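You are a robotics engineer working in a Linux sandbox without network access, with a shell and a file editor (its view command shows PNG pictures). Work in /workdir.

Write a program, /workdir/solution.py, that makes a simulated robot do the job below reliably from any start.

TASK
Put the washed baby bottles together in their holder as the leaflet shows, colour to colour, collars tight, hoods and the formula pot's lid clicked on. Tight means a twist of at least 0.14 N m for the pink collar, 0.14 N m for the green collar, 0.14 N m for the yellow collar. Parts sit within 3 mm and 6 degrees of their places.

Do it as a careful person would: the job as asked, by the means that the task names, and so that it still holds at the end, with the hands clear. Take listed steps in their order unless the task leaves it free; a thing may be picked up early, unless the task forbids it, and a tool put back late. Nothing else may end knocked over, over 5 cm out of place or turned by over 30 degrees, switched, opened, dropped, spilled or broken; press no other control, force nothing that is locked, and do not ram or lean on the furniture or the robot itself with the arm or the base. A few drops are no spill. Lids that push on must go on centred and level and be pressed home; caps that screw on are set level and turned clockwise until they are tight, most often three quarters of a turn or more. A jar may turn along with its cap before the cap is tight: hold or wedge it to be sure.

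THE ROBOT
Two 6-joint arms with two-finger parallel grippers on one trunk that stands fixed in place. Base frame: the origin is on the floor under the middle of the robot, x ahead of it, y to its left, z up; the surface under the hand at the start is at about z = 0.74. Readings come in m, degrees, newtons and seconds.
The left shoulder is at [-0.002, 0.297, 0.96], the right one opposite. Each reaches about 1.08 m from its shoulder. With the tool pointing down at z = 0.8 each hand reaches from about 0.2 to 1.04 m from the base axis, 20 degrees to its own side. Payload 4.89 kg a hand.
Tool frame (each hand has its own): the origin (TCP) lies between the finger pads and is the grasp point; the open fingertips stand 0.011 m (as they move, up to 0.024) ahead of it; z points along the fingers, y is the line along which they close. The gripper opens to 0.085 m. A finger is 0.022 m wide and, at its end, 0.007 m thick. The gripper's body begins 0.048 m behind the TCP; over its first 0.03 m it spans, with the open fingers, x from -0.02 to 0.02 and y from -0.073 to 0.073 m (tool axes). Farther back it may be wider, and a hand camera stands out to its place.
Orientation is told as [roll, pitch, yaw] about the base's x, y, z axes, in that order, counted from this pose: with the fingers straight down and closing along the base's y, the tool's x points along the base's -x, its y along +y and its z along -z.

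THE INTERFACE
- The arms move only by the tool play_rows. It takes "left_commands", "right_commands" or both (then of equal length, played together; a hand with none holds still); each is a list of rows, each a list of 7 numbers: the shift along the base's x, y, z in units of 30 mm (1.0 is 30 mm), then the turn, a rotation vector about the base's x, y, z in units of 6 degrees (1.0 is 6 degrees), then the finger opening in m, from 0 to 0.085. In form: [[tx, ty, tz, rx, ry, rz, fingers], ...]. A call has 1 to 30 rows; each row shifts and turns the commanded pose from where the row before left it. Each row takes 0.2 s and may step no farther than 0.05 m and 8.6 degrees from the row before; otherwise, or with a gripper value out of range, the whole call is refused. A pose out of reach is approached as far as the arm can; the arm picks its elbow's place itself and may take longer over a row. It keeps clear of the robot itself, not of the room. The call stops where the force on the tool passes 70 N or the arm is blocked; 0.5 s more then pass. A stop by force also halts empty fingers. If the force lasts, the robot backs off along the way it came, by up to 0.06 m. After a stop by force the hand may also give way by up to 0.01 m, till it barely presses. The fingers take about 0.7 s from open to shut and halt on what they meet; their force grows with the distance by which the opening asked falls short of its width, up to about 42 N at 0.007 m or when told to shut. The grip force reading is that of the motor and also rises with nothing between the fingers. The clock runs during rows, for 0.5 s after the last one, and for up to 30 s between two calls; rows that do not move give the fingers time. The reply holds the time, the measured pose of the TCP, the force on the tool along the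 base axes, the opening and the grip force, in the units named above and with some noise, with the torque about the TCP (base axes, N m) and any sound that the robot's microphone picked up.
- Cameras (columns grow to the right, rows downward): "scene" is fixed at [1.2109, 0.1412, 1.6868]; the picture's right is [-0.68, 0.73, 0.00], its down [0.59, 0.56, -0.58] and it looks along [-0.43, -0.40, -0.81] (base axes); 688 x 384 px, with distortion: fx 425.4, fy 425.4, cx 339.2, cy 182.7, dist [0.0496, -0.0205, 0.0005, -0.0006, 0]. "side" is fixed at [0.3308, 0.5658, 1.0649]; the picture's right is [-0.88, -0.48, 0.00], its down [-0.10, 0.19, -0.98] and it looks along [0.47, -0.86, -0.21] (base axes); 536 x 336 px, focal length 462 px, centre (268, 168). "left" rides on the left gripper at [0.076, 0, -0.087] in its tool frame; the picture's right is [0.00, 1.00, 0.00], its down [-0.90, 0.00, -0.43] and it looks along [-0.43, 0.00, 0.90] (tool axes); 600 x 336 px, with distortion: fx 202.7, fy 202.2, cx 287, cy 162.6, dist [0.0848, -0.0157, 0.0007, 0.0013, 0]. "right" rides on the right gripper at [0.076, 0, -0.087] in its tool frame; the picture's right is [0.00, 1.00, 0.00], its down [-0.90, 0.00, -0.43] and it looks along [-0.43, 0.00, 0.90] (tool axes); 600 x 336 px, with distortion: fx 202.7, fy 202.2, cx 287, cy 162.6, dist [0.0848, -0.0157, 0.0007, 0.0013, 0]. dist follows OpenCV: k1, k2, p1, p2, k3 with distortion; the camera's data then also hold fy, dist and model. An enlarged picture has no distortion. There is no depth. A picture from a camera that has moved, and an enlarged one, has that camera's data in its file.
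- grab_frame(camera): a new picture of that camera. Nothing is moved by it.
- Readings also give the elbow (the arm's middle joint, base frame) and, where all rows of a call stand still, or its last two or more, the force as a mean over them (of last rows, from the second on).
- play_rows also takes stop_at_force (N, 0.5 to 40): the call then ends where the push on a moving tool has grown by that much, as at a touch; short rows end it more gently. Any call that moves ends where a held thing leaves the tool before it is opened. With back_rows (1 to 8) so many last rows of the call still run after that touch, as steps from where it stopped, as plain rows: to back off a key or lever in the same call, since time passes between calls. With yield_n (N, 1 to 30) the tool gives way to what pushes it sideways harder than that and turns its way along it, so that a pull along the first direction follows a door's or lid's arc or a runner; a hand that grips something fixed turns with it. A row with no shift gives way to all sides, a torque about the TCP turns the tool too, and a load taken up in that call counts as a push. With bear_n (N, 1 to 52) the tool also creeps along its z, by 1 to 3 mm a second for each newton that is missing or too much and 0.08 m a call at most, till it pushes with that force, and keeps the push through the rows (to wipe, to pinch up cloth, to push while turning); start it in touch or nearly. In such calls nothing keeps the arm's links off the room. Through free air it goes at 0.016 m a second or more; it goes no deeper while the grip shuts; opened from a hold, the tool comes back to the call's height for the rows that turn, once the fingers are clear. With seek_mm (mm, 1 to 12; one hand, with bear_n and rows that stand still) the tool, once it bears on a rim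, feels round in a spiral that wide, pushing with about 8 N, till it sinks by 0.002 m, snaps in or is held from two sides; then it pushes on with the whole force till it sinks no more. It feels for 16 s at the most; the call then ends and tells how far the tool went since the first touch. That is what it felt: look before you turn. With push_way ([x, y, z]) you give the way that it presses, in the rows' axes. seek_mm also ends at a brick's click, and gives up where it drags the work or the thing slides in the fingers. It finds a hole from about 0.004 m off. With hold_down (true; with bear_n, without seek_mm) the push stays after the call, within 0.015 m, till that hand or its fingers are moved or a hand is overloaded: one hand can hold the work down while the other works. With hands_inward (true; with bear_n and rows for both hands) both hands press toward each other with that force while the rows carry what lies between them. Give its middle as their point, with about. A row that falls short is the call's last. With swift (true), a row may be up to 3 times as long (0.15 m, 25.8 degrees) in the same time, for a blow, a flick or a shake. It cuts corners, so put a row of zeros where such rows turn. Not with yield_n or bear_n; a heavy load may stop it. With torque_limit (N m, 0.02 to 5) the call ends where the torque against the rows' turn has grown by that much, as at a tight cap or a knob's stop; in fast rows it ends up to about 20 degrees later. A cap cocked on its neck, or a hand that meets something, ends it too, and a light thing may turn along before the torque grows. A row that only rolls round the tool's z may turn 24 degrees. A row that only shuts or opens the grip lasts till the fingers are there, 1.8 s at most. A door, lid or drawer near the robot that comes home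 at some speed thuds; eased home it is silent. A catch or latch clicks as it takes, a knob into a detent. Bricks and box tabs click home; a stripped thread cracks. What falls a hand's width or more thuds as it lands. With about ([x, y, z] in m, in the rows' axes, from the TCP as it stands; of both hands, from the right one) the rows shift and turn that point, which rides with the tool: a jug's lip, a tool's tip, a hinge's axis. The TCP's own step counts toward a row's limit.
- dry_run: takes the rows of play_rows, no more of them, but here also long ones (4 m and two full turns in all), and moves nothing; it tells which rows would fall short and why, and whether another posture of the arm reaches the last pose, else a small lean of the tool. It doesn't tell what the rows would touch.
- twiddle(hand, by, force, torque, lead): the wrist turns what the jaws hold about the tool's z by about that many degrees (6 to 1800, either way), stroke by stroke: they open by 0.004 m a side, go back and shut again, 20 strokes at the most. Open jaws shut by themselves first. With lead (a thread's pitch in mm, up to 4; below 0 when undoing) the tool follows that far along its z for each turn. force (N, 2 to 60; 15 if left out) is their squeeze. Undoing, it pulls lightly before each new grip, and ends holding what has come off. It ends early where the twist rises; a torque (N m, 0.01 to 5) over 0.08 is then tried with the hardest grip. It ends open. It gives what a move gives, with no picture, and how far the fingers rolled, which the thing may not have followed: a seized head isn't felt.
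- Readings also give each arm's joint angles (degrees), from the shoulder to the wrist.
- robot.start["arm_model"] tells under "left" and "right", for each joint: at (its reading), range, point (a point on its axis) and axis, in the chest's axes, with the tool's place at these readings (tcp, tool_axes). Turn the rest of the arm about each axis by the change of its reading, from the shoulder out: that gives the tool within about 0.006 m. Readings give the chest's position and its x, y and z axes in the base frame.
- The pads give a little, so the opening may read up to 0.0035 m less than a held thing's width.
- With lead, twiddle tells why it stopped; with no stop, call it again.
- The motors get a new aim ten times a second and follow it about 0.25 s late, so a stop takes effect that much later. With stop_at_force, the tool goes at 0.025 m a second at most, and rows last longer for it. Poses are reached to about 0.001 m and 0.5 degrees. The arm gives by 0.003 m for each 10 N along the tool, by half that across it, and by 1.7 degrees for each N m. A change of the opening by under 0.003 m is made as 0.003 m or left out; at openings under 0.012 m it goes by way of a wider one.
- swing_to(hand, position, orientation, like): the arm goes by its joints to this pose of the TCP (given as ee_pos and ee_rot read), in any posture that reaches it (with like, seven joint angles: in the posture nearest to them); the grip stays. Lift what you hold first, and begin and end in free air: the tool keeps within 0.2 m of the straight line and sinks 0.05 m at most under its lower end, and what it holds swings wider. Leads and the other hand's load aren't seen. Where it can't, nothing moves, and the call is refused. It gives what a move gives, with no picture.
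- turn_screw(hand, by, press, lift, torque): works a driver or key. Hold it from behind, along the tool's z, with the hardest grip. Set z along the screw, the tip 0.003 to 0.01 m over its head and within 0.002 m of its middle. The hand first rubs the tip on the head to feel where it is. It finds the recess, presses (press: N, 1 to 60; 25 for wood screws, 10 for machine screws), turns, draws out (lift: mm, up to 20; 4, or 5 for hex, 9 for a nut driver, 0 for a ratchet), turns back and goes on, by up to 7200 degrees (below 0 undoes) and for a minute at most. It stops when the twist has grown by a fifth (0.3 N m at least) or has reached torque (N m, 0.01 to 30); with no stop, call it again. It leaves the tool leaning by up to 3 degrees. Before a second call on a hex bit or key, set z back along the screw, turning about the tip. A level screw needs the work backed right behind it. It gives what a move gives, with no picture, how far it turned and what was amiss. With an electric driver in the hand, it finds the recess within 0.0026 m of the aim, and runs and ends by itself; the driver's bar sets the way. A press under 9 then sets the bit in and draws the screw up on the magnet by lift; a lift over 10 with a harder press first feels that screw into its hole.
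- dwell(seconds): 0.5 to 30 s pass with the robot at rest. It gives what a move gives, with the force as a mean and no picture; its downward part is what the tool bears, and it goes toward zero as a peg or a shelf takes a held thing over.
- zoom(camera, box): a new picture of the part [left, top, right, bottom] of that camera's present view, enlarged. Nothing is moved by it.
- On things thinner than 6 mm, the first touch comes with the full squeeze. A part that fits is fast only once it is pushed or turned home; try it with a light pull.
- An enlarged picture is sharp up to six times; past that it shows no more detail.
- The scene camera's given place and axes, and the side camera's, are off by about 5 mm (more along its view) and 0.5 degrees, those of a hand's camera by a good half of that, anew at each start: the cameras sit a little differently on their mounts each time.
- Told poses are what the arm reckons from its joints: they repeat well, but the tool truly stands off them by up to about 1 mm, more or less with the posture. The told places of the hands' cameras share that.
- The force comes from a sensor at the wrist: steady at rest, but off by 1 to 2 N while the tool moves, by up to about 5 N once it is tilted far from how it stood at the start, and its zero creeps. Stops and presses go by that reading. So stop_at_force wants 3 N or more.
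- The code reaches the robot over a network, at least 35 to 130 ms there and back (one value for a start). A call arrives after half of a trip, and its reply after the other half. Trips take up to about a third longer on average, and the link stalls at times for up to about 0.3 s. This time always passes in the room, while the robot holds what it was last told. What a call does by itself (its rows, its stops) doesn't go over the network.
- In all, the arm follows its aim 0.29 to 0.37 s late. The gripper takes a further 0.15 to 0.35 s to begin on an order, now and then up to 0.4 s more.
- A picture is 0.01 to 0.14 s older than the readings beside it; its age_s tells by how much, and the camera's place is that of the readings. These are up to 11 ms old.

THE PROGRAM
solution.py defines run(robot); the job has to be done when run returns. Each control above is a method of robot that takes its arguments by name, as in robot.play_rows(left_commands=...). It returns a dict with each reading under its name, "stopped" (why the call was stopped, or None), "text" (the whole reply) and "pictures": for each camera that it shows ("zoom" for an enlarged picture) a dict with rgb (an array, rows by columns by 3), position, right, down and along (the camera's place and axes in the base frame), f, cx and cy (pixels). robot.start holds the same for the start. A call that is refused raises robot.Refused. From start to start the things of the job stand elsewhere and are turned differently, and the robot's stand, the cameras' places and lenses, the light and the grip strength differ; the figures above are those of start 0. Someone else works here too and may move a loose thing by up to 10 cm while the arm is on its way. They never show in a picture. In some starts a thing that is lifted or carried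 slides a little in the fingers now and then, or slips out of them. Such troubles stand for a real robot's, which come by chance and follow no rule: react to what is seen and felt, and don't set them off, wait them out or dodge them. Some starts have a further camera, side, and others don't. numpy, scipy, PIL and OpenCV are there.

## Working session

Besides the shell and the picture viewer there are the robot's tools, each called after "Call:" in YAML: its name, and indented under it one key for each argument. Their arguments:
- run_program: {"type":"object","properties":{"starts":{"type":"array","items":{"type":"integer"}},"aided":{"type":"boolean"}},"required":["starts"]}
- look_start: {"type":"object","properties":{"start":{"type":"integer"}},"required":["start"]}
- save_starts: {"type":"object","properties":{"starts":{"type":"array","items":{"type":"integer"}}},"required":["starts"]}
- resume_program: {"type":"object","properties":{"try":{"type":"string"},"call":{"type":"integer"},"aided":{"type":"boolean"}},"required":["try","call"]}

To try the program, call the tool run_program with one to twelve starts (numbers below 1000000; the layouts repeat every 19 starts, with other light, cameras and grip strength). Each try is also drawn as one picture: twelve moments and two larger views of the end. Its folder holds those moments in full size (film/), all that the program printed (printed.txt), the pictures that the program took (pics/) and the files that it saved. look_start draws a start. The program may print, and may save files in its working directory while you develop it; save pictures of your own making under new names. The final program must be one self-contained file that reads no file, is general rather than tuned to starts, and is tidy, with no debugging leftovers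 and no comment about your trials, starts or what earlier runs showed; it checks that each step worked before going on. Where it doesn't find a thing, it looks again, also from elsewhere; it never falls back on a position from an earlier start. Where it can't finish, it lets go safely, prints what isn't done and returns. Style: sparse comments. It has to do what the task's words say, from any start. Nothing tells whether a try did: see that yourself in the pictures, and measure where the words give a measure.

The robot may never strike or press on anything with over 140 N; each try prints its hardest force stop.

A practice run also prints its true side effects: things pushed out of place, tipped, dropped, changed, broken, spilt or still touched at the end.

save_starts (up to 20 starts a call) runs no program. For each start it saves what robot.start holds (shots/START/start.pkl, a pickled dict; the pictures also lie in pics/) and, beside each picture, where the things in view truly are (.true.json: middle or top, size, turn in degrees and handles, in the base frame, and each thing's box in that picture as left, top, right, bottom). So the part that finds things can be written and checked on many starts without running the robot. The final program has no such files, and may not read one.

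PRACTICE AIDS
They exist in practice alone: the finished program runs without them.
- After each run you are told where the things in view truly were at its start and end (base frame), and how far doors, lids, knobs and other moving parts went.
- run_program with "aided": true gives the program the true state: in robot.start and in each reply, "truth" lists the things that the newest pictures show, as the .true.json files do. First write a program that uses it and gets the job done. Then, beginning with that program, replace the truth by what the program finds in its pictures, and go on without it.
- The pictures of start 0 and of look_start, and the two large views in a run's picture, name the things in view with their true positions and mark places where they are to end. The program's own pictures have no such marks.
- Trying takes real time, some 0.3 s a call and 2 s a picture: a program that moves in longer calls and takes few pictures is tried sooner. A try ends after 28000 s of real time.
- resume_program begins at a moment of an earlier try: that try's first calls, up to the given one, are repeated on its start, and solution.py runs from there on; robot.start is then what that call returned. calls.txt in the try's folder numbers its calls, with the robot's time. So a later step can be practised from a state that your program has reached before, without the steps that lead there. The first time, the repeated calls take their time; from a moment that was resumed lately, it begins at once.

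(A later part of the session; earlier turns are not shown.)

Call:
run_program:
  starts: [112,113,114,115,116,117,118,119,120,121,122,123]

```text
start 112: the program ran to its end; ended at 1326 s after 712 calls; force stops 0; side effects: none; picture: runs/041_start112/film.png
truly, at the start (base frame, m): pink baby bottle middle [0.59, -0.5, 0.795], turned 121.0 degrees; vent tube middle [0.519, 0.005, 0.751], turned 94.0 degrees; teat middle [0.574, -0.063, 0.759], turned -60.0 degrees; green baby bottle middle [0.759, 0.23, 0.795], turned -82.0 degrees; vent tube middle [0.513, 0.148, 0.751], turned 156.0 degrees; teat middle [0.451, -0.206, 0.759], turned 103.0 degrees; yellow baby bottle middle [0.641, 0.077, 0.795], turned -68.0 degrees; vent tube middle [0.731, 0.151, 0.786], turned -166.0 degrees; teat middle [0.715, -0.524, 0.759], turned 153.0 degrees; formula pot middle [0.439, -0.443, 0.771], turned -173.0 degrees; pink collar middle [0.655, 0.167, 0.75], turned 68.0 degrees; pink hood middle [0.469, -0.542, 0.763], turned -110.0 degrees; green collar middle [0.507, -0.31, 0.75], turned -169.0 degrees; green hood middle [0.76, -0.153, 0.763], turned -145.0 degrees; yellow collar middle [0.777, -0.241, 0.75], turned -93.0 degrees; yellow hood middle [0.893, 0.101, 0.763], turned -177.0 degrees
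truly, at the end (base frame, m): pink baby bottle middle [0.658, -0.035, 0.801], turned 35.0 degrees; vent tube middle [0.657, -0.115, 0.822], turned 98.0 degrees; teat middle [0.657, -0.115, 0.878], turned 163.0 degrees; green baby bottle middle [0.657, -0.115, 0.801], turned 147.0 degrees; vent tube middle [0.656, -0.194, 0.822], turned 162.0 degrees; teat middle [0.658, -0.035, 0.878], turned -31.0 degrees; yellow baby bottle middle [0.657, -0.195, 0.801], turned 147.0 degrees; vent tube middle [0.658, -0.035, 0.822], turned 47.0 degrees; teat middle [0.656, -0.195, 0.878], turned 60.0 degrees; formula pot middle [0.656, -0.276, 0.777], turned -52.0 degrees; pink collar middle [0.658, -0.035, 0.855], turned 133.0 degrees; pink hood middle [0.658, -0.035, 0.88], turned -50.0 degrees; green collar middle [0.657, -0.115, 0.855], turned 47.0 degrees; green hood middle [0.657, -0.115, 0.88], turned -136.0 degrees; yellow collar middle [0.657, -0.195, 0.855], turned -33.0 degrees; yellow hood middle [0.657, -0.195, 0.88], turned 153.0 degrees
At the green well: the part slipped out of the fingers.
The bottles and the pot are put together.

start 113: the program ran to its end; ended at 1105 s after 596 calls; force stops 0; side effects: none; picture: runs/041_start113/film.png
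truly, at the start (base frame, m): pink baby bottle middle [0.658, -0.183, 0.795], turned -179.0 degrees; vent tube middle [0.756, 0.009, 0.751], turned -9.0 degrees; teat middle [0.645, -0.078, 0.759], turned 33.0 degrees; green baby bottle middle [0.564, 0.046, 0.795], turned -153.0 degrees; vent tube middle [0.567, -0.159, 0.751], turned 178.0 degrees; teat middle [0.878, -0.305, 0.759], turned -75.0 degrees; yellow baby bottle middle [0.56, -0.045, 0.795], turned -92.0 degrees; vent tube middle [0.791, 0.131, 0.751], turned -98.0 degrees; teat middle [0.693, -0.437, 0.759], turned -2.0 degrees; formula pot middle [0.833, -0.487, 0.771], turned 77.0 degrees; pink collar middle [0.654, -0.257, 0.75], turned -117.0 degrees; pink hood middle [0.6, -0.394, 0.763], turned 101.0 degrees; green collar middle [0.527, -0.31, 0.75], turned -158.0 degrees; green hood middle [0.501, -0.177, 0.763], turned 158.0 degrees; yellow collar middle [0.869, -0.243, 0.75], turned 93.0 degrees; yellow hood middle [0.871, -0.143, 0.763], turned 53.0 degrees
truly, at the end (base frame, m): pink baby bottle middle [0.756, -0.084, 0.801], turned 55.0 degrees; vent tube middle [0.755, -0.244, 0.822], turned -38.0 degrees; teat middle [0.756, -0.164, 0.878], turned -100.0 degrees; green baby bottle middle [0.755, -0.164, 0.801], turned 86.0 degrees; vent tube middle [0.756, -0.084, 0.822], turned 34.0 degrees; teat middle [0.755, -0.244, 0.878], turned -173.0 degrees; yellow baby bottle middle [0.755, -0.244, 0.801], turned 151.0 degrees; vent tube middle [0.756, -0.164, 0.822], turned 82.0 degrees; teat middle [0.756, -0.083, 0.878], turned -112.0 degrees; formula pot middle [0.754, -0.325, 0.777], turned -54.0 degrees; pink collar middle [0.756, -0.084, 0.855], turned 37.0 degrees; pink hood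 middle [0.756, -0.084, 0.88], turned 148.0 degrees; green collar middle [0.755, -0.164, 0.855], turned -119.0 degrees; green hood middle [0.755, -0.164, 0.88], turned 157.0 degrees; yellow collar middle [0.755, -0.244, 0.855], turned 166.0 degrees; yellow hood middle [0.755, -0.244, 0.88], turned 43.0 degrees
At the yellow well: the part slipped out of the fingers.
At the pink well: the fingers did not close on the part.
The bottles and the pot are put together.

start 114: the program ran to its end; ended at 1095 s after 606 calls; force stops 0; side effects: none; picture: runs/041_start114/film.png
truly, at the start (base frame, m): pink baby bottle middle [0.821, -0.471, 0.795], turned 53.0 degrees; vent tube middle [0.738, 0.057, 0.751], turned -42.0 degrees; teat middle [0.703, -0.391, 0.759], turned 116.0 degrees; green baby bottle middle [0.824, -0.006, 0.795], turned 106.0 degrees; vent tube middle [0.909, -0.208, 0.751], turned -29.0 degrees; teat middle [0.639, -0.422, 0.759], turned 172.0 degrees; yellow baby bottle middle [0.995, 0.02, 0.795], turned 24.0 degrees; vent tube middle [0.705, -0.231, 0.751], turned -100.0 degrees; teat middle [0.608, -0.511, 0.759], turned -98.0 degrees; formula pot middle [0.732, -0.569, 0.771], turned 77.0 degrees; pink collar middle [0.595, -0.114, 0.75], turned -67.0 degrees; pink hood middle [0.574, -0.425, 0.763], turned -14.0 degrees; green collar middle [0.833, -0.574, 0.75], turned -80.0 degrees; green hood middle [0.583, -0.216, 0.763], turned 56.0 degrees; yellow collar middle [0.902, -0.399, 0.75], turned 63.0 degrees; yellow hood middle [0.681, -0.125, 0.763], turned -5.0 degrees
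truly, at the end (base frame, m): pink baby bottle middle [0.806, -0.134, 0.801], turned -56.0 degrees; vent tube middle [0.806, -0.134, 0.822], turned -136.0 degrees; teat middle [0.805, -0.214, 0.878], turned 43.0 degrees; green baby bottle middle [0.806, -0.214, 0.801], turned 29.0 degrees; vent tube middle [0.806, -0.294, 0.822], turned 105.0 degrees; teat middle [0.806, -0.294, 0.878], turned 56.0 degrees; yellow baby bottle middle [0.805, -0.293, 0.801], turned -95.0 degrees; vent tube middle [0.805, -0.214, 0.822], turned 116.0 degrees; teat middle [0.806, -0.134, 0.878], turned 152.0 degrees; formula pot middle [0.805, -0.375, 0.777], turned -54.0 degrees; pink collar middle [0.806, -0.134, 0.855], turned 73.0 degrees; pink hood middle [0.806, -0.134, 0.88], turned 15.0 degrees; green collar middle [0.806, -0.214, 0.855], turned 52.0 degrees; green hood middle [0.806, -0.214, 0.88], turned 45.0 degrees; yellow collar middle [0.805, -0.293, 0.855], turned 95.0 degrees; yellow hood middle [0.805, -0.293, 0.88], turned -14.0 degrees
The bottles and the pot are put together.

start 115: the program ran to its end; ended at 1139 s after 585 calls; force stops 0; side effects: none; picture: runs/041_start115/film.png
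truly, at the start (base frame, m): pink baby bottle middle [0.691, -0.685, 0.795], turned -106.0 degrees; vent tube middle [0.834, -0.02, 0.751], turned -14.0 degrees; teat middle [0.505, -0.269, 0.759], turned -38.0 degrees; green baby bottle middle [0.591, -0.061, 0.795], turned -114.0 degrees; vent tube middle [0.787, 0.044, 0.751], turned -149.0 degrees; teat middle [0.556, -0.472, 0.759], turned 174.0 degrees; yellow baby bottle middle [0.573, -0.302, 0.795], turned 95.0 degrees; vent tube middle [0.782, -0.163, 0.751], turned -44.0 degrees; teat middle [0.53, -0.578, 0.759], turned -161.0 degrees; formula pot middle [0.492, -0.648, 0.771], turned 20.0 degrees; pink collar middle [0.383, -0.076, 0.75], turned 61.0 degrees; pink hood middle [0.782, -0.361, 0.763], turned 69.0 degrees; green collar middle [0.673, -0.585, 0.75], turned -102.0 degrees; green hood middle [0.487, -0.416, 0.763], turned -58.0 degrees; yellow collar middle [0.746, -0.492, 0.75], turned -72.0 degrees; yellow hood middle [0.596, 0.053, 0.763], turned 39.0 degrees
truly, at the end (base frame, m): pink baby bottle middle [0.655, -0.182, 0.801], turned 173.0 degrees; vent tube middle [0.655, -0.262, 0.822], turned 121.0 degrees; teat middle [0.655, -0.262, 0.878], turned -157.0 degrees; green baby bottle middle [0.655, -0.262, 0.801], turned 105.0 degrees; vent tube middle [0.655, -0.182, 0.822], turned -23.0 degrees; teat middle [0.654, -0.342, 0.878], turned 86.0 degrees; yellow baby bottle middle [0.654, -0.342, 0.801], turned -7.0 degrees; vent tube middle [0.654, -0.343, 0.822], turned 113.0 degrees; teat middle [0.655, -0.182, 0.878], turned 119.0 degrees; formula pot middle [0.654, -0.423, 0.777], turned 120.0 degrees; pink collar middle [0.655, -0.182, 0.855], turned 73.0 degrees; pink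 hood middle [0.655, -0.182, 0.88], turned 80.0 degrees; green collar middle [0.655, -0.262, 0.855], turned -12.0 degrees; green hood middle [0.655, -0.262, 0.88], turned -48.0 degrees; yellow collar middle [0.654, -0.342, 0.855], turned -2.0 degrees; yellow hood middle [0.654, -0.342, 0.88], turned 0.0 degrees
The bottles and the pot are put together.

start 116: the program ran to its end; ended at 1097 s after 572 calls; force stops 0; side effects: none; picture: runs/041_start116/film.png
truly, at the start (base frame, m): pink baby bottle middle [0.756, -0.503, 0.795], turned -150.0 degrees; vent tube middle [0.922, 0.02, 0.751], turned -176.0 degrees; teat middle [0.647, -0.187, 0.759], turned -30.0 degrees; green baby bottle middle [0.513, 0.11, 0.795], turned 143.0 degrees; vent tube middle [0.618, 0.067, 0.751], turned 31.0 degrees; teat middle [0.592, -0.247, 0.759], turned -119.0 degrees; yellow baby bottle middle [0.628, -0.042, 0.795], turned -96.0 degrees; vent tube middle [0.567, -0.107, 0.751], turned 87.0 degrees; teat middle [0.66, -0.458, 0.759], turned -117.0 degrees; formula pot middle [0.591, -0.584, 0.771], turned 169.0 degrees; pink collar middle [0.453, -0.083, 0.75], turned 12.0 degrees; pink hood middle [0.736, -0.428, 0.763], turned 3.0 degrees; green collar middle [0.579, -0.336, 0.75], turned -165.0 degrees; green hood middle [0.862, -0.119, 0.763], turned -89.0 degrees; yellow collar middle [0.667, -0.312, 0.75], turned -171.0 degrees; yellow hood middle [0.773, 0.11, 0.763], turned 27.0 degrees
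truly, at the end (base frame, m): pink baby bottle middle [0.755, -0.085, 0.801], turned 147.0 degrees; vent tube middle [0.755, -0.246, 0.822], turned 157.0 degrees; teat middle [0.754, -0.166, 0.878], turned -152.0 degrees; green baby bottle middle [0.754, -0.166, 0.801], turned -13.0 degrees; vent tube middle [0.755, -0.085, 0.822], turned -51.0 degrees; teat middle [0.755, -0.085, 0.878], turned 159.0 degrees; yellow baby bottle middle [0.755, -0.246, 0.801], turned 151.0 degrees; vent tube middle [0.754, -0.166, 0.822], turned -38.0 degrees; teat middle [0.755, -0.246, 0.878], turned 169.0 degrees; formula pot middle [0.755, -0.326, 0.777], turned -171.0 degrees; pink collar middle [0.755, -0.085, 0.855], turned 139.0 degrees; pink hood middle [0.755, -0.085, 0.88], turned 33.0 degrees; green collar middle [0.754, -0.166, 0.855], turned -136.0 degrees; green hood middle [0.754, -0.166, 0.88], turned -98.0 degrees; yellow collar middle [0.755, -0.246, 0.855], turned -104.0 degrees; yellow hood middle [0.755, -0.246, 0.88], turned 20.0 degrees
At the yellow well: the part slipped out of the fingers.
The bottles and the pot are put together.

start 117: the program ran to its end; ended at 1299 s after 682 calls; force stops 0; side effects: none; picture: runs/041_start117/film.png
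truly, at the start (base frame, m): pink baby bottle middle [0.747, -0.424, 0.795], turned -162.0 degrees; vent tube middle [0.681, 0.171, 0.759], turned -54.0 degrees; teat middle [0.637, -0.123, 0.759], turned -98.0 degrees; green baby bottle middle [0.709, 0.059, 0.795], turned -38.0 degrees; vent tube middle [0.908, 0.077, 0.751], turned 0.0 degrees; teat middle [0.851, -0.153, 0.759], turned -92.0 degrees; yellow baby bottle middle [0.463, 0.069, 0.795], turned 14.0 degrees; vent tube middle [0.508, -0.138, 0.751], turned 53.0 degrees; teat middle [0.643, -0.5, 0.759], turned 164.0 degrees; formula pot middle [0.722, -0.541, 0.771], turned 15.0 degrees; pink collar middle [0.859, -0.218, 0.75], turned -97.0 degrees; pink hood middle [0.848, -0.441, 0.763], turned 39.0 degrees; green collar middle [0.532, -0.43, 0.75], turned -1.0 degrees; green hood middle [0.659, -0.272, 0.763], turned -72.0 degrees; yellow collar middle [0.602, -0.352, 0.75], turned 122.0 degrees; yellow hood middle [0.554, 0.049, 0.763], turned 59.0 degrees
truly, at the end (base frame, m): pink baby bottle middle [0.754, -0.082, 0.801], turned -140.0 degrees; vent tube middle [0.755, -0.163, 0.822], turned 105.0 degrees; teat middle [0.755, -0.083, 0.878], turned -151.0 degrees; green baby bottle middle [0.754, -0.163, 0.801], turned -137.0 degrees; vent tube middle [0.754, -0.244, 0.822], turned 157.0 degrees; teat middle [0.755, -0.163, 0.878], turned 139.0 degrees; yellow baby bottle middle [0.754, -0.244, 0.801], turned -97.0 degrees; vent tube middle [0.754, -0.083, 0.822], turned 26.0 degrees; teat middle [0.755, -0.244, 0.878], turned 100.0 degrees; formula pot middle [0.754, -0.323, 0.777], turned 35.0 degrees; pink collar middle [0.754, -0.082, 0.855], turned -172.0 degrees; pink hood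 middle [0.754, -0.082, 0.88], turned 69.0 degrees; green collar middle [0.754, -0.163, 0.855], turned -9.0 degrees; green hood middle [0.754, -0.163, 0.88], turned -162.0 degrees; yellow collar middle [0.754, -0.244, 0.855], turned -111.0 degrees; yellow hood middle [0.754, -0.244, 0.88], turned 28.0 degrees
At the green well: the part is not where it was.
At the green well: the part slipped out of the fingers.
At the green well: the part slipped out of the fingers.
The bottles and the pot are put together.

start 118: the program ran to its end; ended at 1136 s after 629 calls; force stops 0; side effects: none; picture: runs/041_start118/film.png
truly, at the start (base frame, m): pink baby bottle middle [0.706, -0.232, 0.795], turned -171.0 degrees; vent tube middle [0.381, 0.253, 0.751], turned 57.0 degrees; teat middle [0.711, 0.221, 0.759], turned -133.0 degrees; green baby bottle middle [0.631, 0.066, 0.795], turned -26.0 degrees; vent tube middle [0.389, -0.089, 0.751], turned 100.0 degrees; teat middle [0.422, -0.227, 0.759], turned -15.0 degrees; yellow baby bottle middle [0.717, -0.11, 0.795], turned 99.0 degrees; vent tube middle [0.568, 0.212, 0.76], turned -16.0 degrees; teat middle [0.551, -0.517, 0.759], turned -83.0 degrees; formula pot middle [0.803, -0.445, 0.771], turned -165.0 degrees; pink collar middle [0.359, 0.077, 0.75], turned 150.0 degrees; pink hood middle [0.457, -0.447, 0.763], turned 53.0 degrees; green collar middle [0.646, -0.443, 0.75], turned -55.0 degrees; green hood middle [0.5, -0.215, 0.763], turned 156.0 degrees; yellow collar middle [0.549, 0.108, 0.75], turned 79.0 degrees; yellow hood middle [0.453, 0.114, 0.763], turned 57.0 degrees
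truly, at the end (base frame, m): pink baby bottle middle [0.606, -0.036, 0.801], turned 81.0 degrees; vent tube middle [0.606, -0.116, 0.822], turned -32.0 degrees; teat middle [0.606, -0.116, 0.878], turned 99.0 degrees; green baby bottle middle [0.606, -0.116, 0.801], turned -144.0 degrees; vent tube middle [0.607, -0.035, 0.822], turned -26.0 degrees; teat middle [0.607, -0.035, 0.878], turned -131.0 degrees; yellow baby bottle middle [0.606, -0.196, 0.801], turned -6.0 degrees; vent tube middle [0.606, -0.195, 0.822], turned -24.0 degrees; teat middle [0.606, -0.195, 0.878], turned -141.0 degrees; formula pot middle [0.604, -0.276, 0.777], turned 65.0 degrees; pink collar middle [0.606, -0.036, 0.855], turned -166.0 degrees; pink hood middle [0.606, -0.036, 0.88], turned 94.0 degrees; green collar middle [0.606, -0.116, 0.855], turned 49.0 degrees; green hood middle [0.606, -0.116, 0.88], turned 154.0 degrees; yellow collar middle [0.606, -0.196, 0.855], turned -77.0 degrees; yellow hood middle [0.606, -0.196, 0.88], turned 28.0 degrees
The bottles and the pot are put together.

start 119: the program ran to its end; ended at 1244 s after 665 calls; force stops 0; side effects: none; picture: runs/041_start119/film.png
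truly, at the start (base frame, m): pink baby bottle middle [0.756, -0.204, 0.795], turned 180.0 degrees; vent tube middle [0.514, 0.239, 0.751], turned -20.0 degrees; teat middle [0.535, -0.3, 0.759], turned -163.0 degrees; green baby bottle middle [0.561, 0.08, 0.795], turned -20.0 degrees; vent tube middle [0.586, 0.202, 0.751], turned -36.0 degrees; teat middle [0.384, -0.018, 0.759], turned 154.0 degrees; yellow baby bottle middle [0.756, -0.091, 0.795], turned -134.0 degrees; vent tube middle [0.531, -0.011, 0.751], turned 15.0 degrees; teat middle [0.542, -0.225, 0.759], turned -3.0 degrees; formula pot middle [0.725, -0.473, 0.771], turned -162.0 degrees; pink collar middle [0.429, 0.163, 0.75], turned 55.0 degrees; pink hood middle [0.622, -0.512, 0.763], turned -3.0 degrees; green collar middle [0.594, -0.409, 0.75], turned -123.0 degrees; green hood middle [0.441, -0.164, 0.763], turned 38.0 degrees; yellow collar middle [0.71, -0.366, 0.75], turned 103.0 degrees; yellow hood middle [0.672, 0.155, 0.763], turned 155.0 degrees
truly, at the end (base frame, m): pink baby bottle middle [0.656, -0.036, 0.801], turned 173.0 degrees; vent tube middle [0.655, -0.117, 0.822], turned -143.0 degrees; teat middle [0.654, -0.196, 0.878], turned 89.0 degrees; green baby bottle middle [0.655, -0.117, 0.801], turned -120.0 degrees; vent tube middle [0.656, -0.036, 0.822], turned -76.0 degrees; teat middle [0.656, -0.036, 0.878], turned 67.0 degrees; yellow baby bottle middle [0.654, -0.197, 0.801], turned 106.0 degrees; vent tube middle [0.654, -0.197, 0.822], turned -32.0 degrees; teat middle [0.655, -0.116, 0.878], turned -101.0 degrees; formula pot middle [0.654, -0.278, 0.777], turned -111.0 degrees; pink collar middle [0.656, -0.036, 0.855], turned 150.0 degrees; pink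 hood middle [0.656, -0.036, 0.88], turned 47.0 degrees; green collar middle [0.655, -0.117, 0.855], turned 167.0 degrees; green hood middle [0.655, -0.117, 0.88], turned 39.0 degrees; yellow collar middle [0.654, -0.197, 0.855], turned -29.0 degrees; yellow hood middle [0.654, -0.197, 0.88], turned 125.0 degrees
At the purple well: the fingers did not close on the part.
The bottles and the pot are put together.

start 120: the program ran to its end; ended at 1215 s after 638 calls; force stops 0; side effects: feed vent0 broken; picture: runs/041_start120/film.png
truly, at the start (base frame, m): pink baby bottle middle [0.747, -0.288, 0.795], turned 14.0 degrees; vent tube middle [0.517, -0.104, 0.751], turned 127.0 degrees; teat middle [0.373, 0.106, 0.759], turned -17.0 degrees; green baby bottle middle [0.654, 0.05, 0.795], turned -112.0 degrees; vent tube middle [0.546, 0.019, 0.751], turned 141.0 degrees; teat middle [0.49, -0.33, 0.759], turned 65.0 degrees; yellow baby bottle middle [0.787, -0.092, 0.795], turned 116.0 degrees; vent tube middle [0.47, 0.052, 0.751], turned -4.0 degrees; teat middle [0.479, -0.403, 0.759], turned -41.0 degrees; formula pot middle [0.661, -0.57, 0.771], turned -155.0 degrees; pink collar middle [0.599, 0.132, 0.75], turned -22.0 degrees; pink hood middle [0.591, -0.438, 0.763], turned -174.0 degrees; green collar middle [0.75, -0.557, 0.75], turned 108.0 degrees; green hood middle [0.557, -0.194, 0.763], turned 131.0 degrees; yellow collar middle [0.758, -0.215, 0.75], turned -10.0 degrees; yellow hood middle [0.416, -0.07, 0.763], turned -52.0 degrees
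truly, at the end (base frame, m): pink baby bottle middle [0.656, -0.087, 0.801], turned -97.0 degrees; vent tube middle [0.659, -0.247, 0.822], turned 68.0 degrees; teat middle [0.657, -0.086, 0.878], turned -168.0 degrees; green baby bottle middle [0.658, -0.168, 0.801], turned 103.0 degrees; vent tube middle [0.656, -0.086, 0.822], turned -39.0 degrees; teat middle [0.657, -0.246, 0.878], turned -41.0 degrees; yellow baby bottle middle [0.657, -0.247, 0.801], turned -8.0 degrees; vent tube middle [0.657, -0.167, 0.822], turned -112.0 degrees; teat middle [0.657, -0.167, 0.878], turned -144.0 degrees; formula pot middle [0.657, -0.328, 0.777], turned -136.0 degrees; pink collar middle [0.656, -0.087, 0.855], turned 72.0 degrees; pink hood middle [0.656, -0.087, 0.88], turned -144.0 degrees; green collar middle [0.658, -0.168, 0.855], turned 44.0 degrees; green hood middle [0.658, -0.168, 0.88], turned 140.0 degrees; yellow collar middle [0.657, -0.247, 0.855], turned 44.0 degrees; yellow hood middle [0.657, -0.247, 0.88], turned -71.0 degrees
The bottles and the pot are put together.

start 121: the program ran to its end; ended at 1703 s after 945 calls; force stops 0; side effects: none; picture: runs/041_start121/film.png
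truly, at the start (base frame, m): pink baby bottle middle [0.636, -0.482, 0.795], turned -94.0 degrees; vent tube middle [1.078, 0.076, 0.751], turned 179.0 degrees; teat middle [0.628, -0.04, 0.759], turned 126.0 degrees; green baby bottle middle [0.882, 0.162, 0.795], turned -20.0 degrees; vent tube middle [0.925, 0.065, 0.751], turned 152.0 degrees; teat middle [0.697, -0.024, 0.759], turned 38.0 degrees; yellow baby bottle middle [0.795, -0.082, 0.795], turned -43.0 degrees; vent tube middle [0.824, 0.079, 0.751], turned -24.0 degrees; teat middle [0.936, -0.358, 0.759], turned 88.0 degrees; formula pot middle [0.672, -0.298, 0.771], turned 24.0 degrees; pink collar middle [0.631, 0.122, 0.75], turned -122.0 degrees; pink hood middle [1.008, -0.209, 0.763], turned 70.0 degrees; green collar middle [0.852, -0.389, 0.75], turned 102.0 degrees; green hood middle [1.002, -0.061, 0.763], turned -120.0 degrees; yellow collar middle [0.763, -0.492, 0.75], turned 71.0 degrees; yellow hood middle [0.714, 0.181, 0.763], turned 142.0 degrees
truly, at the end (base frame, m): pink baby bottle middle [0.9, -0.038, 0.801], turned 9.0 degrees; vent tube middle [0.899, -0.196, 0.822], turned 56.0 degrees; teat middle [0.899, -0.038, 0.878], turned -176.0 degrees; green baby bottle middle [0.898, -0.118, 0.801], turned -70.0 degrees; vent tube middle [0.898, -0.118, 0.822], turned 86.0 degrees; teat middle [0.898, -0.118, 0.878], turned -119.0 degrees; yellow baby bottle middle [0.898, -0.197, 0.801], turned 179.0 degrees; vent tube middle [0.899, -0.038, 0.822], turned 112.0 degrees; teat middle [0.899, -0.196, 0.878], turned -28.0 degrees; formula pot middle [0.897, -0.277, 0.777], turned 25.0 degrees; pink collar middle [0.9, -0.038, 0.855], turned 81.0 degrees; pink hood middle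 [0.9, -0.038, 0.88], turned 80.0 degrees; green collar middle [0.898, -0.118, 0.855], turned -10.0 degrees; green hood middle [0.898, -0.118, 0.88], turned -122.0 degrees; yellow collar middle [0.898, -0.197, 0.855], turned -178.0 degrees; yellow hood middle [0.898, -0.197, 0.88], turned 113.0 degrees
At the green well: the part is not where it was.
The bottles and the pot are put together.

start 122: the program ran to its end; ended at 1290 s after 703 calls; force stops 0; side effects: none; picture: runs/041_start122/film.png
truly, at the start (base frame, m): pink baby bottle middle [0.617, -0.274, 0.795], turned 156.0 degrees; vent tube middle [0.536, 0.15, 0.751], turned -91.0 degrees; teat middle [0.799, 0.082, 0.759], turned 149.0 degrees; green baby bottle middle [0.644, 0.071, 0.795], turned 153.0 degrees; vent tube middle [0.975, 0.121, 0.751], turned 44.0 degrees; teat middle [0.72, 0.121, 0.759], turned 166.0 degrees; yellow baby bottle middle [0.495, -0.008, 0.795], turned -72.0 degrees; vent tube middle [0.718, 0.212, 0.751], turned 130.0 degrees; teat middle [0.473, -0.412, 0.759], turned -63.0 degrees; formula pot middle [0.531, -0.329, 0.771], turned -138.0 degrees; pink collar middle [0.657, -0.061, 0.75], turned -108.0 degrees; pink hood middle [0.694, -0.427, 0.763], turned 127.0 degrees; green collar middle [0.939, -0.492, 0.75], turned 147.0 degrees; green hood middle [0.642, -0.174, 0.763], turned -153.0 degrees; yellow collar middle [0.85, -0.17, 0.75], turned 53.0 degrees; yellow hood middle [0.48, 0.082, 0.763], turned 79.0 degrees
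truly, at the end (base frame, m): pink baby bottle middle [0.756, -0.036, 0.801], turned 100.0 degrees; vent tube middle [0.756, -0.035, 0.822], turned 123.0 degrees; teat middle [0.754, -0.115, 0.878], turned 30.0 degrees; green baby bottle middle [0.754, -0.115, 0.801], turned 36.0 degrees; vent tube middle [0.754, -0.115, 0.822], turned 92.0 degrees; yellow baby bottle middle [0.754, -0.196, 0.801], turned 167.0 degrees; vent tube middle [0.754, -0.196, 0.822], turned 127.0 degrees; teat middle [0.755, -0.196, 0.878], turned -132.0 degrees; formula pot middle [0.754, -0.277, 0.777], turned -137.0 degrees; pink collar middle [0.756, -0.036, 0.855], turned 156.0 degrees; pink hood middle [0.756, -0.036, 0.88], turned 157.0 degrees; green collar middle [0.754, -0.115, 0.855], turned 7.0 degrees; green hood middle [0.754, -0.115, 0.88], turned -153.0 degrees; yellow collar middle [0.754, -0.196, 0.855], turned 112.0 degrees; yellow hood middle [0.754, -0.196, 0.88], turned 48.0 degrees; formula pot lid middle [0.754, -0.277, 0.806], turned 56.0 degrees
At the green well: the part slipped out of the fingers.
At the purple well: the part slipped out of the fingers.
The bottles and the pot are put together.

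start 123: the program ran to its end; ended at 1166 s after 629 calls; force stops 0; side effects: none; picture: runs/041_start123/film.png
truly, at the start (base frame, m): pink baby bottle middle [0.812, -0.505, 0.795], turned 60.0 degrees; vent tube middle [0.475, 0.001, 0.751], turned -156.0 degrees; teat middle [0.501, -0.158, 0.759], turned 99.0 degrees; green baby bottle middle [0.623, 0.175, 0.795], turned -14.0 degrees; vent tube middle [0.537, 0.087, 0.751], turned -1.0 degrees; teat middle [0.578, -0.071, 0.759], turned -166.0 degrees; yellow baby bottle middle [0.763, -0.135, 0.795], turned -122.0 degrees; vent tube middle [0.778, -0.046, 0.751], turned -81.0 degrees; teat middle [0.574, -0.416, 0.759], turned -113.0 degrees; formula pot middle [0.673, -0.374, 0.771], turned 105.0 degrees; pink collar middle [0.42, -0.121, 0.75], turned 107.0 degrees; pink hood middle [0.434, -0.467, 0.763], turned -47.0 degrees; green collar middle [0.504, -0.312, 0.75], turned 109.0 degrees; green hood middle [0.46, -0.222, 0.763], turned -104.0 degrees; yellow collar middle [0.562, -0.234, 0.75], turned 32.0 degrees; yellow hood middle [0.374, 0.154, 0.763], turned -57.0 degrees
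truly, at the end (base frame, m): pink baby bottle middle [0.659, -0.034, 0.801], turned -13.0 degrees; vent tube middle [0.658, -0.034, 0.822], turned 39.0 degrees; teat middle [0.658, -0.034, 0.878], turned -14.0 degrees; green baby bottle middle [0.658, -0.114, 0.801], turned -169.0 degrees; vent tube middle [0.658, -0.114, 0.822], turned -123.0 degrees; teat middle [0.657, -0.114, 0.878], turned 51.0 degrees; yellow baby bottle middle [0.658, -0.194, 0.801], turned 107.0 degrees; vent tube middle [0.657, -0.194, 0.822], turned 108.0 degrees; teat middle [0.657, -0.194, 0.878], turned 135.0 degrees; formula pot middle [0.657, -0.275, 0.777], turned 126.0 degrees; pink collar middle [0.659, -0.034, 0.855], turned 4.0 degrees; pink hood middle [0.659, -0.034, 0.88], turned 3.0 degrees; green collar middle [0.658, -0.114, 0.855], turned -35.0 degrees; green hood middle [0.658, -0.114, 0.88], turned -104.0 degrees; yellow collar middle [0.658, -0.194, 0.855], turned -129.0 degrees; yellow hood middle [0.658, -0.194, 0.88], turned -97.0 degrees
The bottles and the pot are put together.
```

View /workdir/runs/041_start120/film.png

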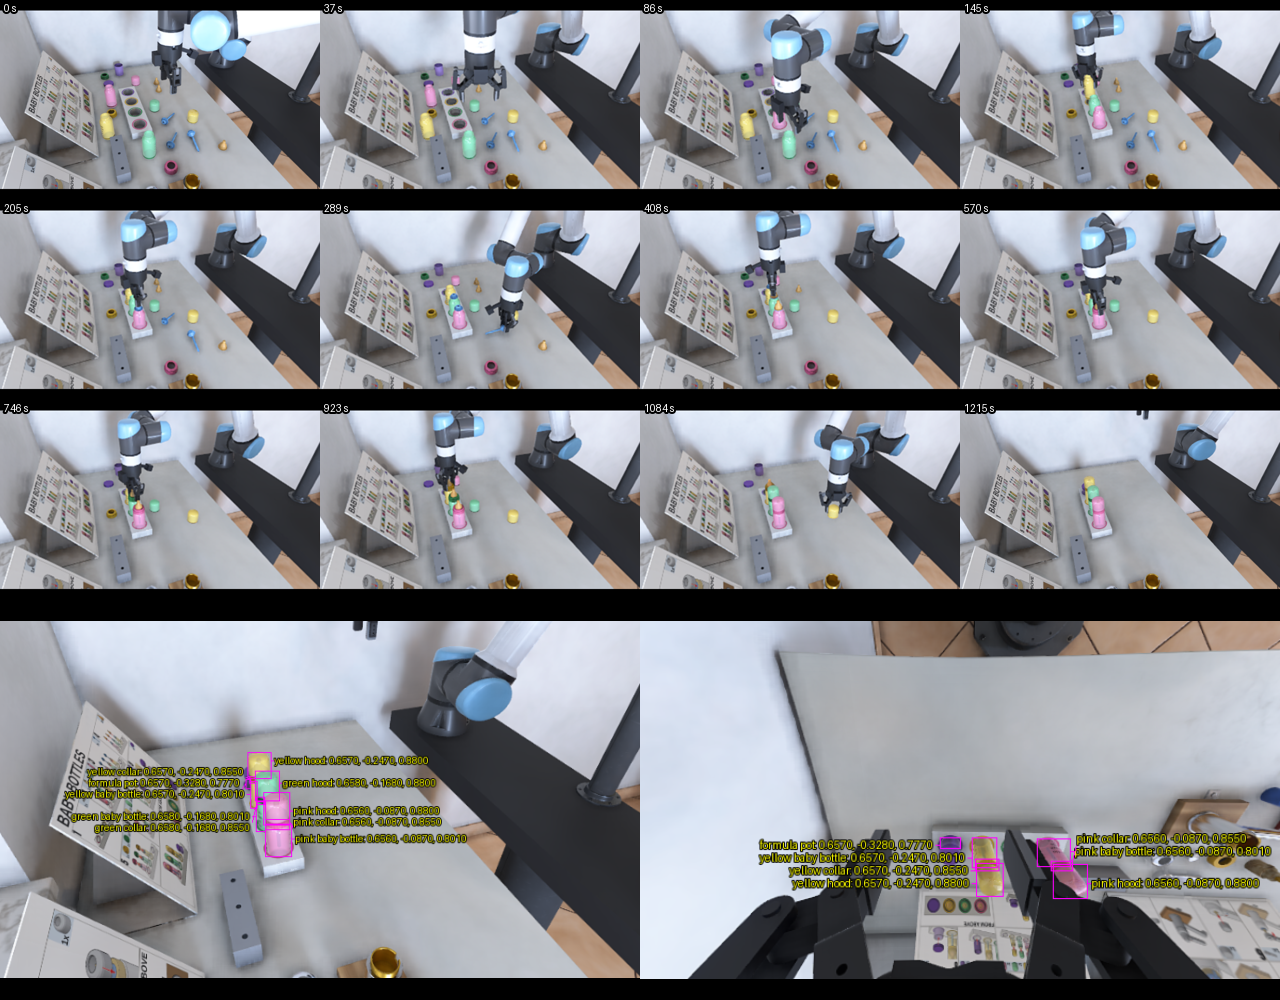

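```bash
cd /workdir; ls runs/041_start120; ls runs/041_start120/pics | grep png | tr '\n' ' '; cat runs/041_start120/printed.txt; head -3 runs/041_start120/calls.txt; cat tile.py
```

```text
calls.txt
film
film.png
pics
printed.txt
solution.py
000_left.png 000_right.png 000_scene.png 000_side.png 004_right.png 007_right.png 010_right.png 012_right.png 015_right.png 017_right.png 020_right.png 022_right.png 025_right.png 027_right.png 030_right.png 042_right.png 051_right.png 053_right.png 055_right.png 067_right.png 080_right.png 092_right.png 103_right.png 114_right.png 132_right.png 134_right.png 145_right.png 160_right.png 163_right.png 165_right.png 167_right.png 177_right.png 184_right.png 186_right.png 196_right.png 212_right.png 215_right.png 224_right.png 237_right.png 239_right.png 249_right.png 262_right.png 264_right.png 274_right.png 284_right.png 287_right.png 296_right.png 374_right.png 376_right.png 386_right.png 392_right.png 403_right.png 483_right.png 485_right.png 493_right.png 561_right.png 563_right.png 572_right.png 585_right.png 588_right.png 597_right.png 613_right.png 623_right.png 638_right.png 647_right.png 653_right.png 656_right.png 665_right.png 675_right.png 683_right.png The bottles and the pot are put together.
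1 5.5 s play_rows
2 8.6 s play_rows
3 8.7 s grab_frame
import sys, cv2, numpy as np
def tile(ims, cols, scale=1.0, labels=None):
    ims=[cv2.resize(i,None,fx=scale,fy=scale,interpolation=cv2.INTER_CUBIC if scale>1 else cv2.INTER_AREA) for i in ims]
    h=max(i.shape[0] for i in ims); w=max(i.shape[1] for i in ims)
    rows=(len(ims)+cols-1)//cols
    o=np.zeros((rows*h,cols*w,3),np.uint8)
    for k,i in enumerate(ims):
        y,x=(k//cols)*h,(k%cols)*w
        o[y:y+i.shape[0],x:x+i.shape[1]]=i
        if labels: cv2.putText(o,str(labels[k]),(x+3,y+14),0,0.45,(255,255,0),1)
    return o
if __name__=='__main__':
    out=sys.argv[1]; cols=int(sys.argv[2]); sc=float(sys.argv[3])
    fs=sys.argv[4:]
    cv2.imwrite(out,tile([cv2.imread(f) for f in fs],cols,sc,['/'.join(f.split('/')[-3:]).replace('/pics','') for f in fs]))
```

```bash
cd /workdir && grep grab_frame runs/041_start120/calls.txt | awk '{printf "%s(%s) ",$1,$2}'; printf 'def run(robot):\n    print(robot.dwell(seconds=0.5)["text"])\n' > solution.py; python tile.py v/a.png 4 0.7 $(ls runs/041_start120/pics/*_right.png | sed -n 18,41p)
```

```text
3(8.7) 5(12.2) 7(17.6) 9(21.0) 11(23.9) 13(27.6) 15(30.8) 17(34.4) 19(37.2) 21(40.0) 23(57.4) 32(74.5) 39(86.0) 41(88.2) 43(90.4) 52(107.8) 63(127.6) 72(145.3) 82(162.3) 91(180.7) 106(207.2) 108(212.7) 117(230.4) 131(255.5) 133(258.8) 135(265.8) 137(268.7) 146(286.0) 152(294.7) 154(296.6) 163(314.8) 178(341.3) 180(345.9) 189(361.1) 201(378.0) 203(382.1) 212(397.6) 224(415.9) 226(419.9) 235(434.5) 245(449.1) 247(453.5) 256(469.0) 329(619.9) 331(624.7) 340(642.2) 346(651.4) 356(673.4) 432(828.6) 434(834.6) 442(848.3) 507(982.5) 509(985.9) 518(1002.9) 531(1024.5) 533(1029.0) 542(1044.3) 558(1071.8) 567(1087.8) 582(1113.6) 591(1131.0) 597(1140.7) 599(1143.9) 608(1159.7) 618(1178.4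) 626(1194.6) 
```

View /workdir/v/a.png

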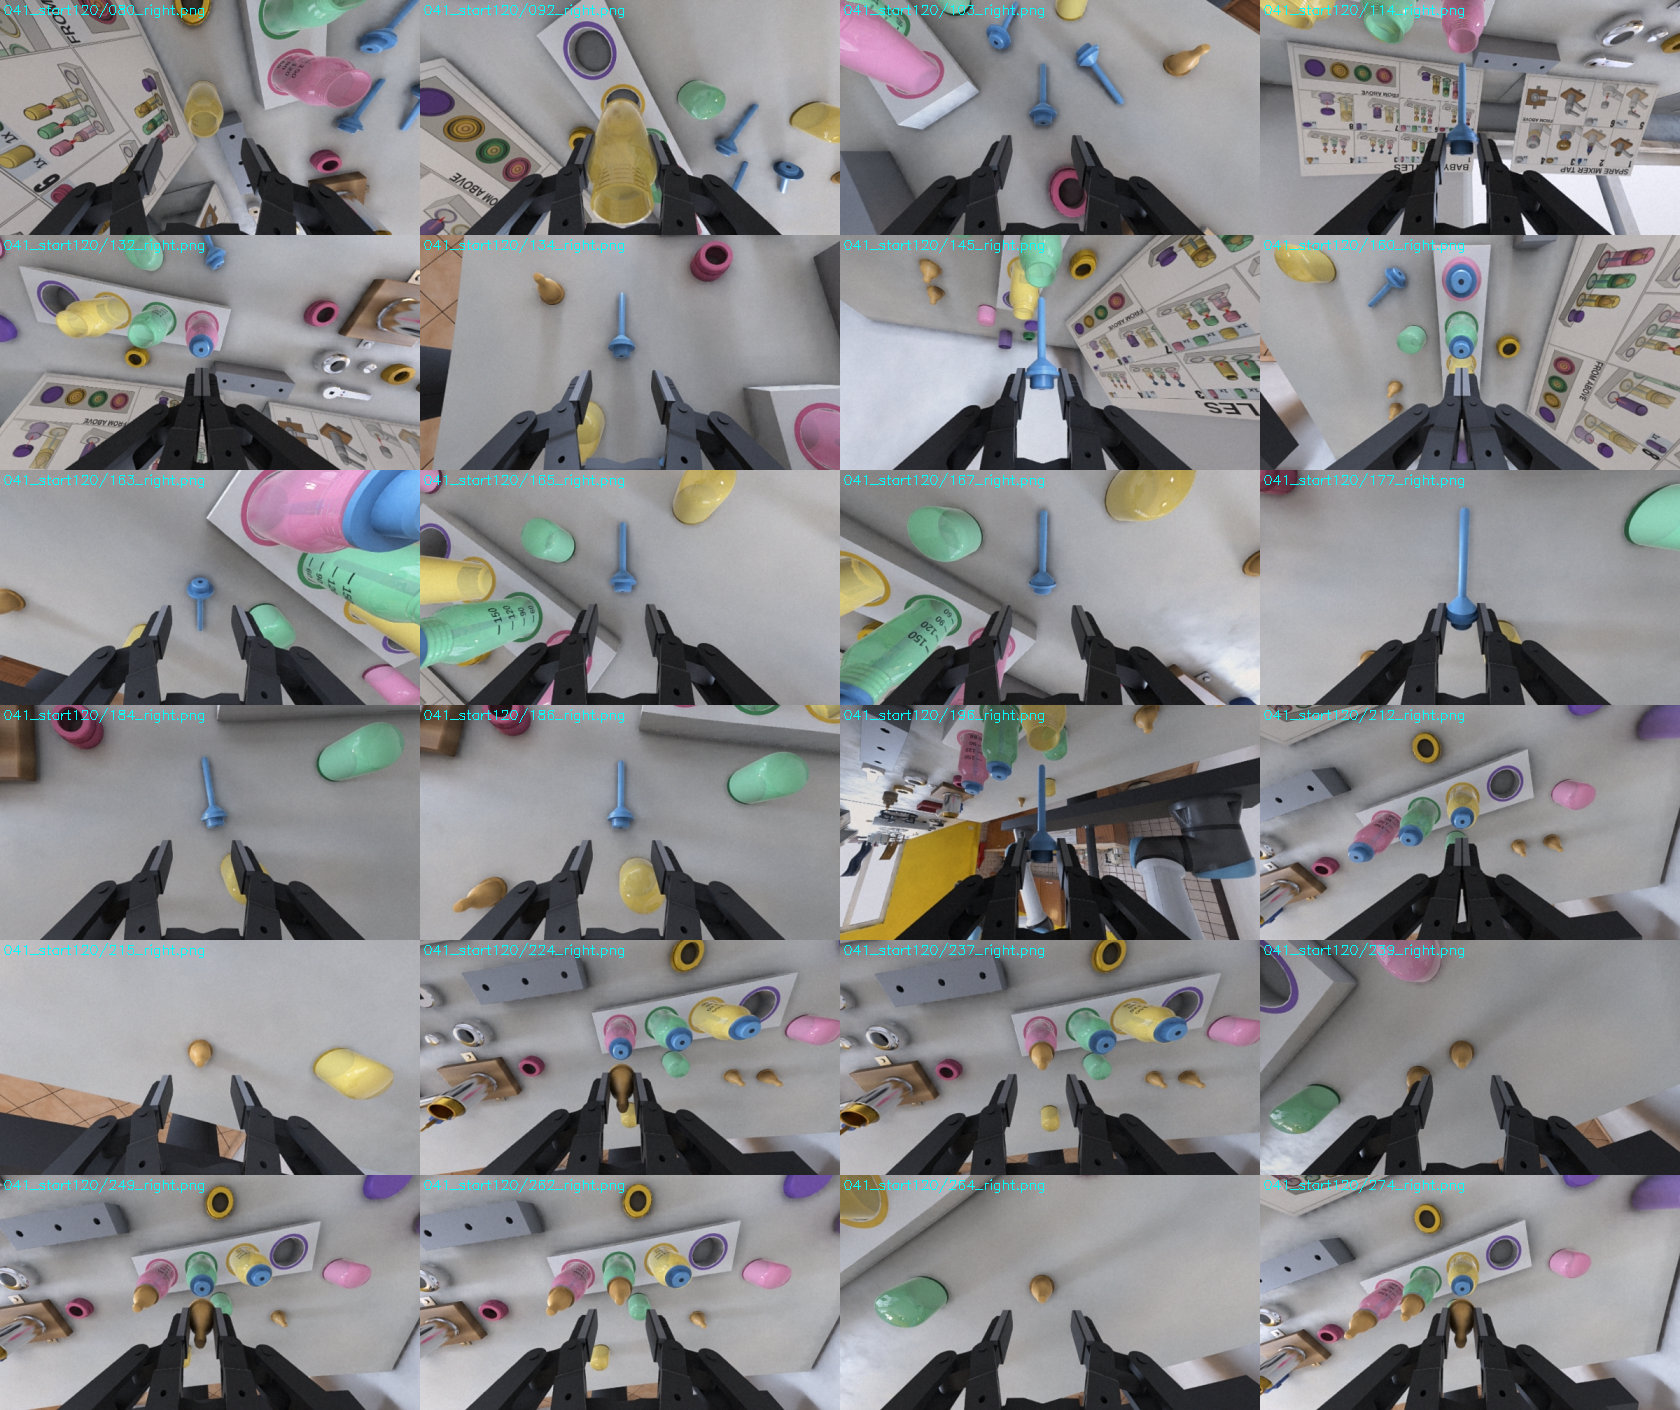

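Call:
resume_program:
  try: "041_start120"
  call: 179

```text
start 120: the program ran to its end; ended at 347 s after 1 calls; force stops 0; side effects: feed vent0 broken; picture: runs/042_start120/film.png
truly, at the start (base frame, m): pink baby bottle middle [0.747, -0.288, 0.795], turned 14.0 degrees; vent tube middle [0.517, -0.104, 0.751], turned 127.0 degrees; teat middle [0.373, 0.106, 0.759], turned -17.0 degrees; green baby bottle middle [0.654, 0.05, 0.795], turned -112.0 degrees; vent tube middle [0.546, 0.019, 0.751], turned 141.0 degrees; teat middle [0.49, -0.33, 0.759], turned 65.0 degrees; yellow baby bottle middle [0.787, -0.092, 0.795], turned 116.0 degrees; vent tube middle [0.47, 0.052, 0.751], turned -4.0 degrees; teat middle [0.479, -0.403, 0.759], turned -41.0 degrees; formula pot middle [0.661, -0.57, 0.771], turned -155.0 degrees; pink collar middle [0.599, 0.132, 0.75], turned -22.0 degrees; pink hood middle [0.591, -0.438, 0.763], turned -174.0 degrees; green collar middle [0.75, -0.557, 0.75], turned 108.0 degrees; green hood middle [0.557, -0.194, 0.763], turned 131.0 degrees; yellow collar middle [0.758, -0.215, 0.75], turned -10.0 degrees; yellow hood middle [0.416, -0.07, 0.763], turned -52.0 degrees
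truly, at the end (base frame, m): pink baby bottle middle [0.656, -0.085, 0.801], turned 34.0 degrees; vent tube middle [0.658, -0.244, 0.822], turned -178.0 degrees; teat middle [0.373, 0.106, 0.759], turned -17.0 degrees; green baby bottle middle [0.657, -0.166, 0.801], turned -122.0 degrees; vent tube middle [0.656, -0.086, 0.822], turned 92.0 degrees; teat middle [0.49, -0.33, 0.759], turned 65.0 degrees; yellow baby bottle middle [0.657, -0.245, 0.801], turned 108.0 degrees; vent tube middle [0.657, -0.166, 0.822], turned 22.0 degrees; teat middle [0.479, -0.403, 0.759], turned -41.0 degrees; formula pot middle [0.661, -0.57, 0.771], turned -155.0 degrees; pink collar middle [0.599, 0.132, 0.75], turned -22.0 degrees; pink hood middle [0.591, -0.438, 0.763], turned -174.0 degrees; green collar middle [0.75, -0.557, 0.75], turned 108.0 degrees; green hood middle [0.557, -0.194, 0.763], turned 131.0 degrees; yellow collar middle [0.758, -0.215, 0.75], turned -10.0 degrees; yellow hood middle [0.416, -0.07, 0.763], turned -52.0 degrees
time: 346.9
left_ee_pos: [0.3601, 0.6394, 1.1304]
left_ee_rot: [0.0, 0.0, 28.6]
left_force: [-0.1, 0.1, -0.2]
left_mean force: [-0.14, 0.4, -0.05]
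left_ft_torque: [-0.01, -0.02, 0.02]
left_gripper_width: 0.0852
left_grasp_force: 0.0
left_joint angles: [-57.3, -20.0, 0.0, 108.1, 88.1, 90.0, -28.7]
left_elbow: [-0.012, 0.294, 1.359]
right_ee_pos: [0.3741, 0.1039, 0.8328]
right_ee_rot: [-0.1, 0.3, -160.1]
right_force: [0.6, 0.0, 0.1]
right_mean force: [0.42, 0.15, 0.18]
right_ft_torque: [-0.01, 0.07, 0.02]
right_gripper_width: 0.0532
right_grasp_force: 0.0
right_joint angles: [46.4, 28.3, 0.0, 103.3, 131.8, 90.1, -153.5]
right_elbow: [0.1939, -0.2689, 1.3341]
chest position: [0.0, -0.0001, 0.9601]
chest axes: [[1.0, 0.0, 0.0], [0.0, 1.0, 0.0], [0.0, 0.0, 1.0]]
```

Call:
resume_program:
  try: "041_start120"
  call: 151

```text
start 120: the program ran to its end; ended at 296 s after 1 calls; force stops 0; side effects: none; picture: runs/043_start120/film.png
truly, at the start (base frame, m): pink baby bottle middle [0.747, -0.288, 0.795], turned 14.0 degrees; vent tube middle [0.517, -0.104, 0.751], turned 127.0 degrees; teat middle [0.373, 0.106, 0.759], turned -17.0 degrees; green baby bottle middle [0.654, 0.05, 0.795], turned -112.0 degrees; vent tube middle [0.546, 0.019, 0.751], turned 141.0 degrees; teat middle [0.49, -0.33, 0.759], turned 65.0 degrees; yellow baby bottle middle [0.787, -0.092, 0.795], turned 116.0 degrees; vent tube middle [0.47, 0.052, 0.751], turned -4.0 degrees; teat middle [0.479, -0.403, 0.759], turned -41.0 degrees; formula pot middle [0.661, -0.57, 0.771], turned -155.0 degrees; pink collar middle [0.599, 0.132, 0.75], turned -22.0 degrees; pink hood middle [0.591, -0.438, 0.763], turned -174.0 degrees; green collar middle [0.75, -0.557, 0.75], turned 108.0 degrees; green hood middle [0.557, -0.194, 0.763], turned 131.0 degrees; yellow collar middle [0.758, -0.215, 0.75], turned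 -10.0 degrees; yellow hood middle [0.416, -0.07, 0.763], turned -52.0 degrees
truly, at the end (base frame, m): pink baby bottle middle [0.656, -0.085, 0.801], turned 34.0 degrees; vent tube middle [0.52, -0.031, 0.751], turned -95.0 degrees; teat middle [0.373, 0.106, 0.759], turned -17.0 degrees; green baby bottle middle [0.657, -0.166, 0.801], turned -122.0 degrees; vent tube middle [0.656, -0.086, 0.822], turned 92.0 degrees; teat middle [0.49, -0.33, 0.759], turned 65.0 degrees; yellow baby bottle middle [0.657, -0.246, 0.801], turned 106.0 degrees; vent tube middle [0.657, -0.166, 0.822], turned 22.0 degrees; teat middle [0.479, -0.403, 0.759], turned -41.0 degrees; formula pot middle [0.661, -0.57, 0.771], turned -155.0 degrees; pink collar middle [0.599, 0.132, 0.75], turned -22.0 degrees; pink hood middle [0.591, -0.438, 0.763], turned -174.0 degrees; green collar middle [0.75, -0.557, 0.75], turned 108.0 degrees; green hood middle [0.557, -0.194, 0.763], turned 131.0 degrees; yellow collar middle [0.758, -0.215, 0.75], turned -10.0 degrees; yellow hood middle [0.416, -0.07, 0.763], turned -52.0 degrees
time: 295.7
left_ee_pos: [0.3601, 0.6394, 1.1304]
left_ee_rot: [0.0, 0.0, 28.6]
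left_force: [-0.8, 0.7, -0.3]
left_mean force: [-0.66, 0.78, -0.3]
left_ft_torque: [-0.1, -0.08, 0.0]
left_gripper_width: 0.0852
left_grasp_force: 0.0
left_joint angles: [-57.4, -20.0, 0.0, 108.1, 88.1, 90.0, -28.7]
left_elbow: [-0.012, 0.294, 1.359]
right_ee_pos: [0.4492, -0.02, 0.824]
right_ee_rot: [-0.1, 25.4, 179.9]
right_force: [-0.4, 0.0, -0.4]
right_mean force: [-0.37, -0.28, -0.23]
right_ft_torque: [-0.01, -0.08, 0.0]
right_gripper_width: 0.054
right_grasp_force: 0.0
right_joint angles: [38.7, 25.0, 0.0, 124.4, 169.8, 105.5, -144.1]
right_elbow: [0.1959, -0.3019, 1.3451]
chest position: [0.0, -0.0001, 0.9601]
chest axes: [[1.0, 0.0, 0.0], [0.0, 1.0, 0.0], [0.0, 0.0, 1.0]]
```

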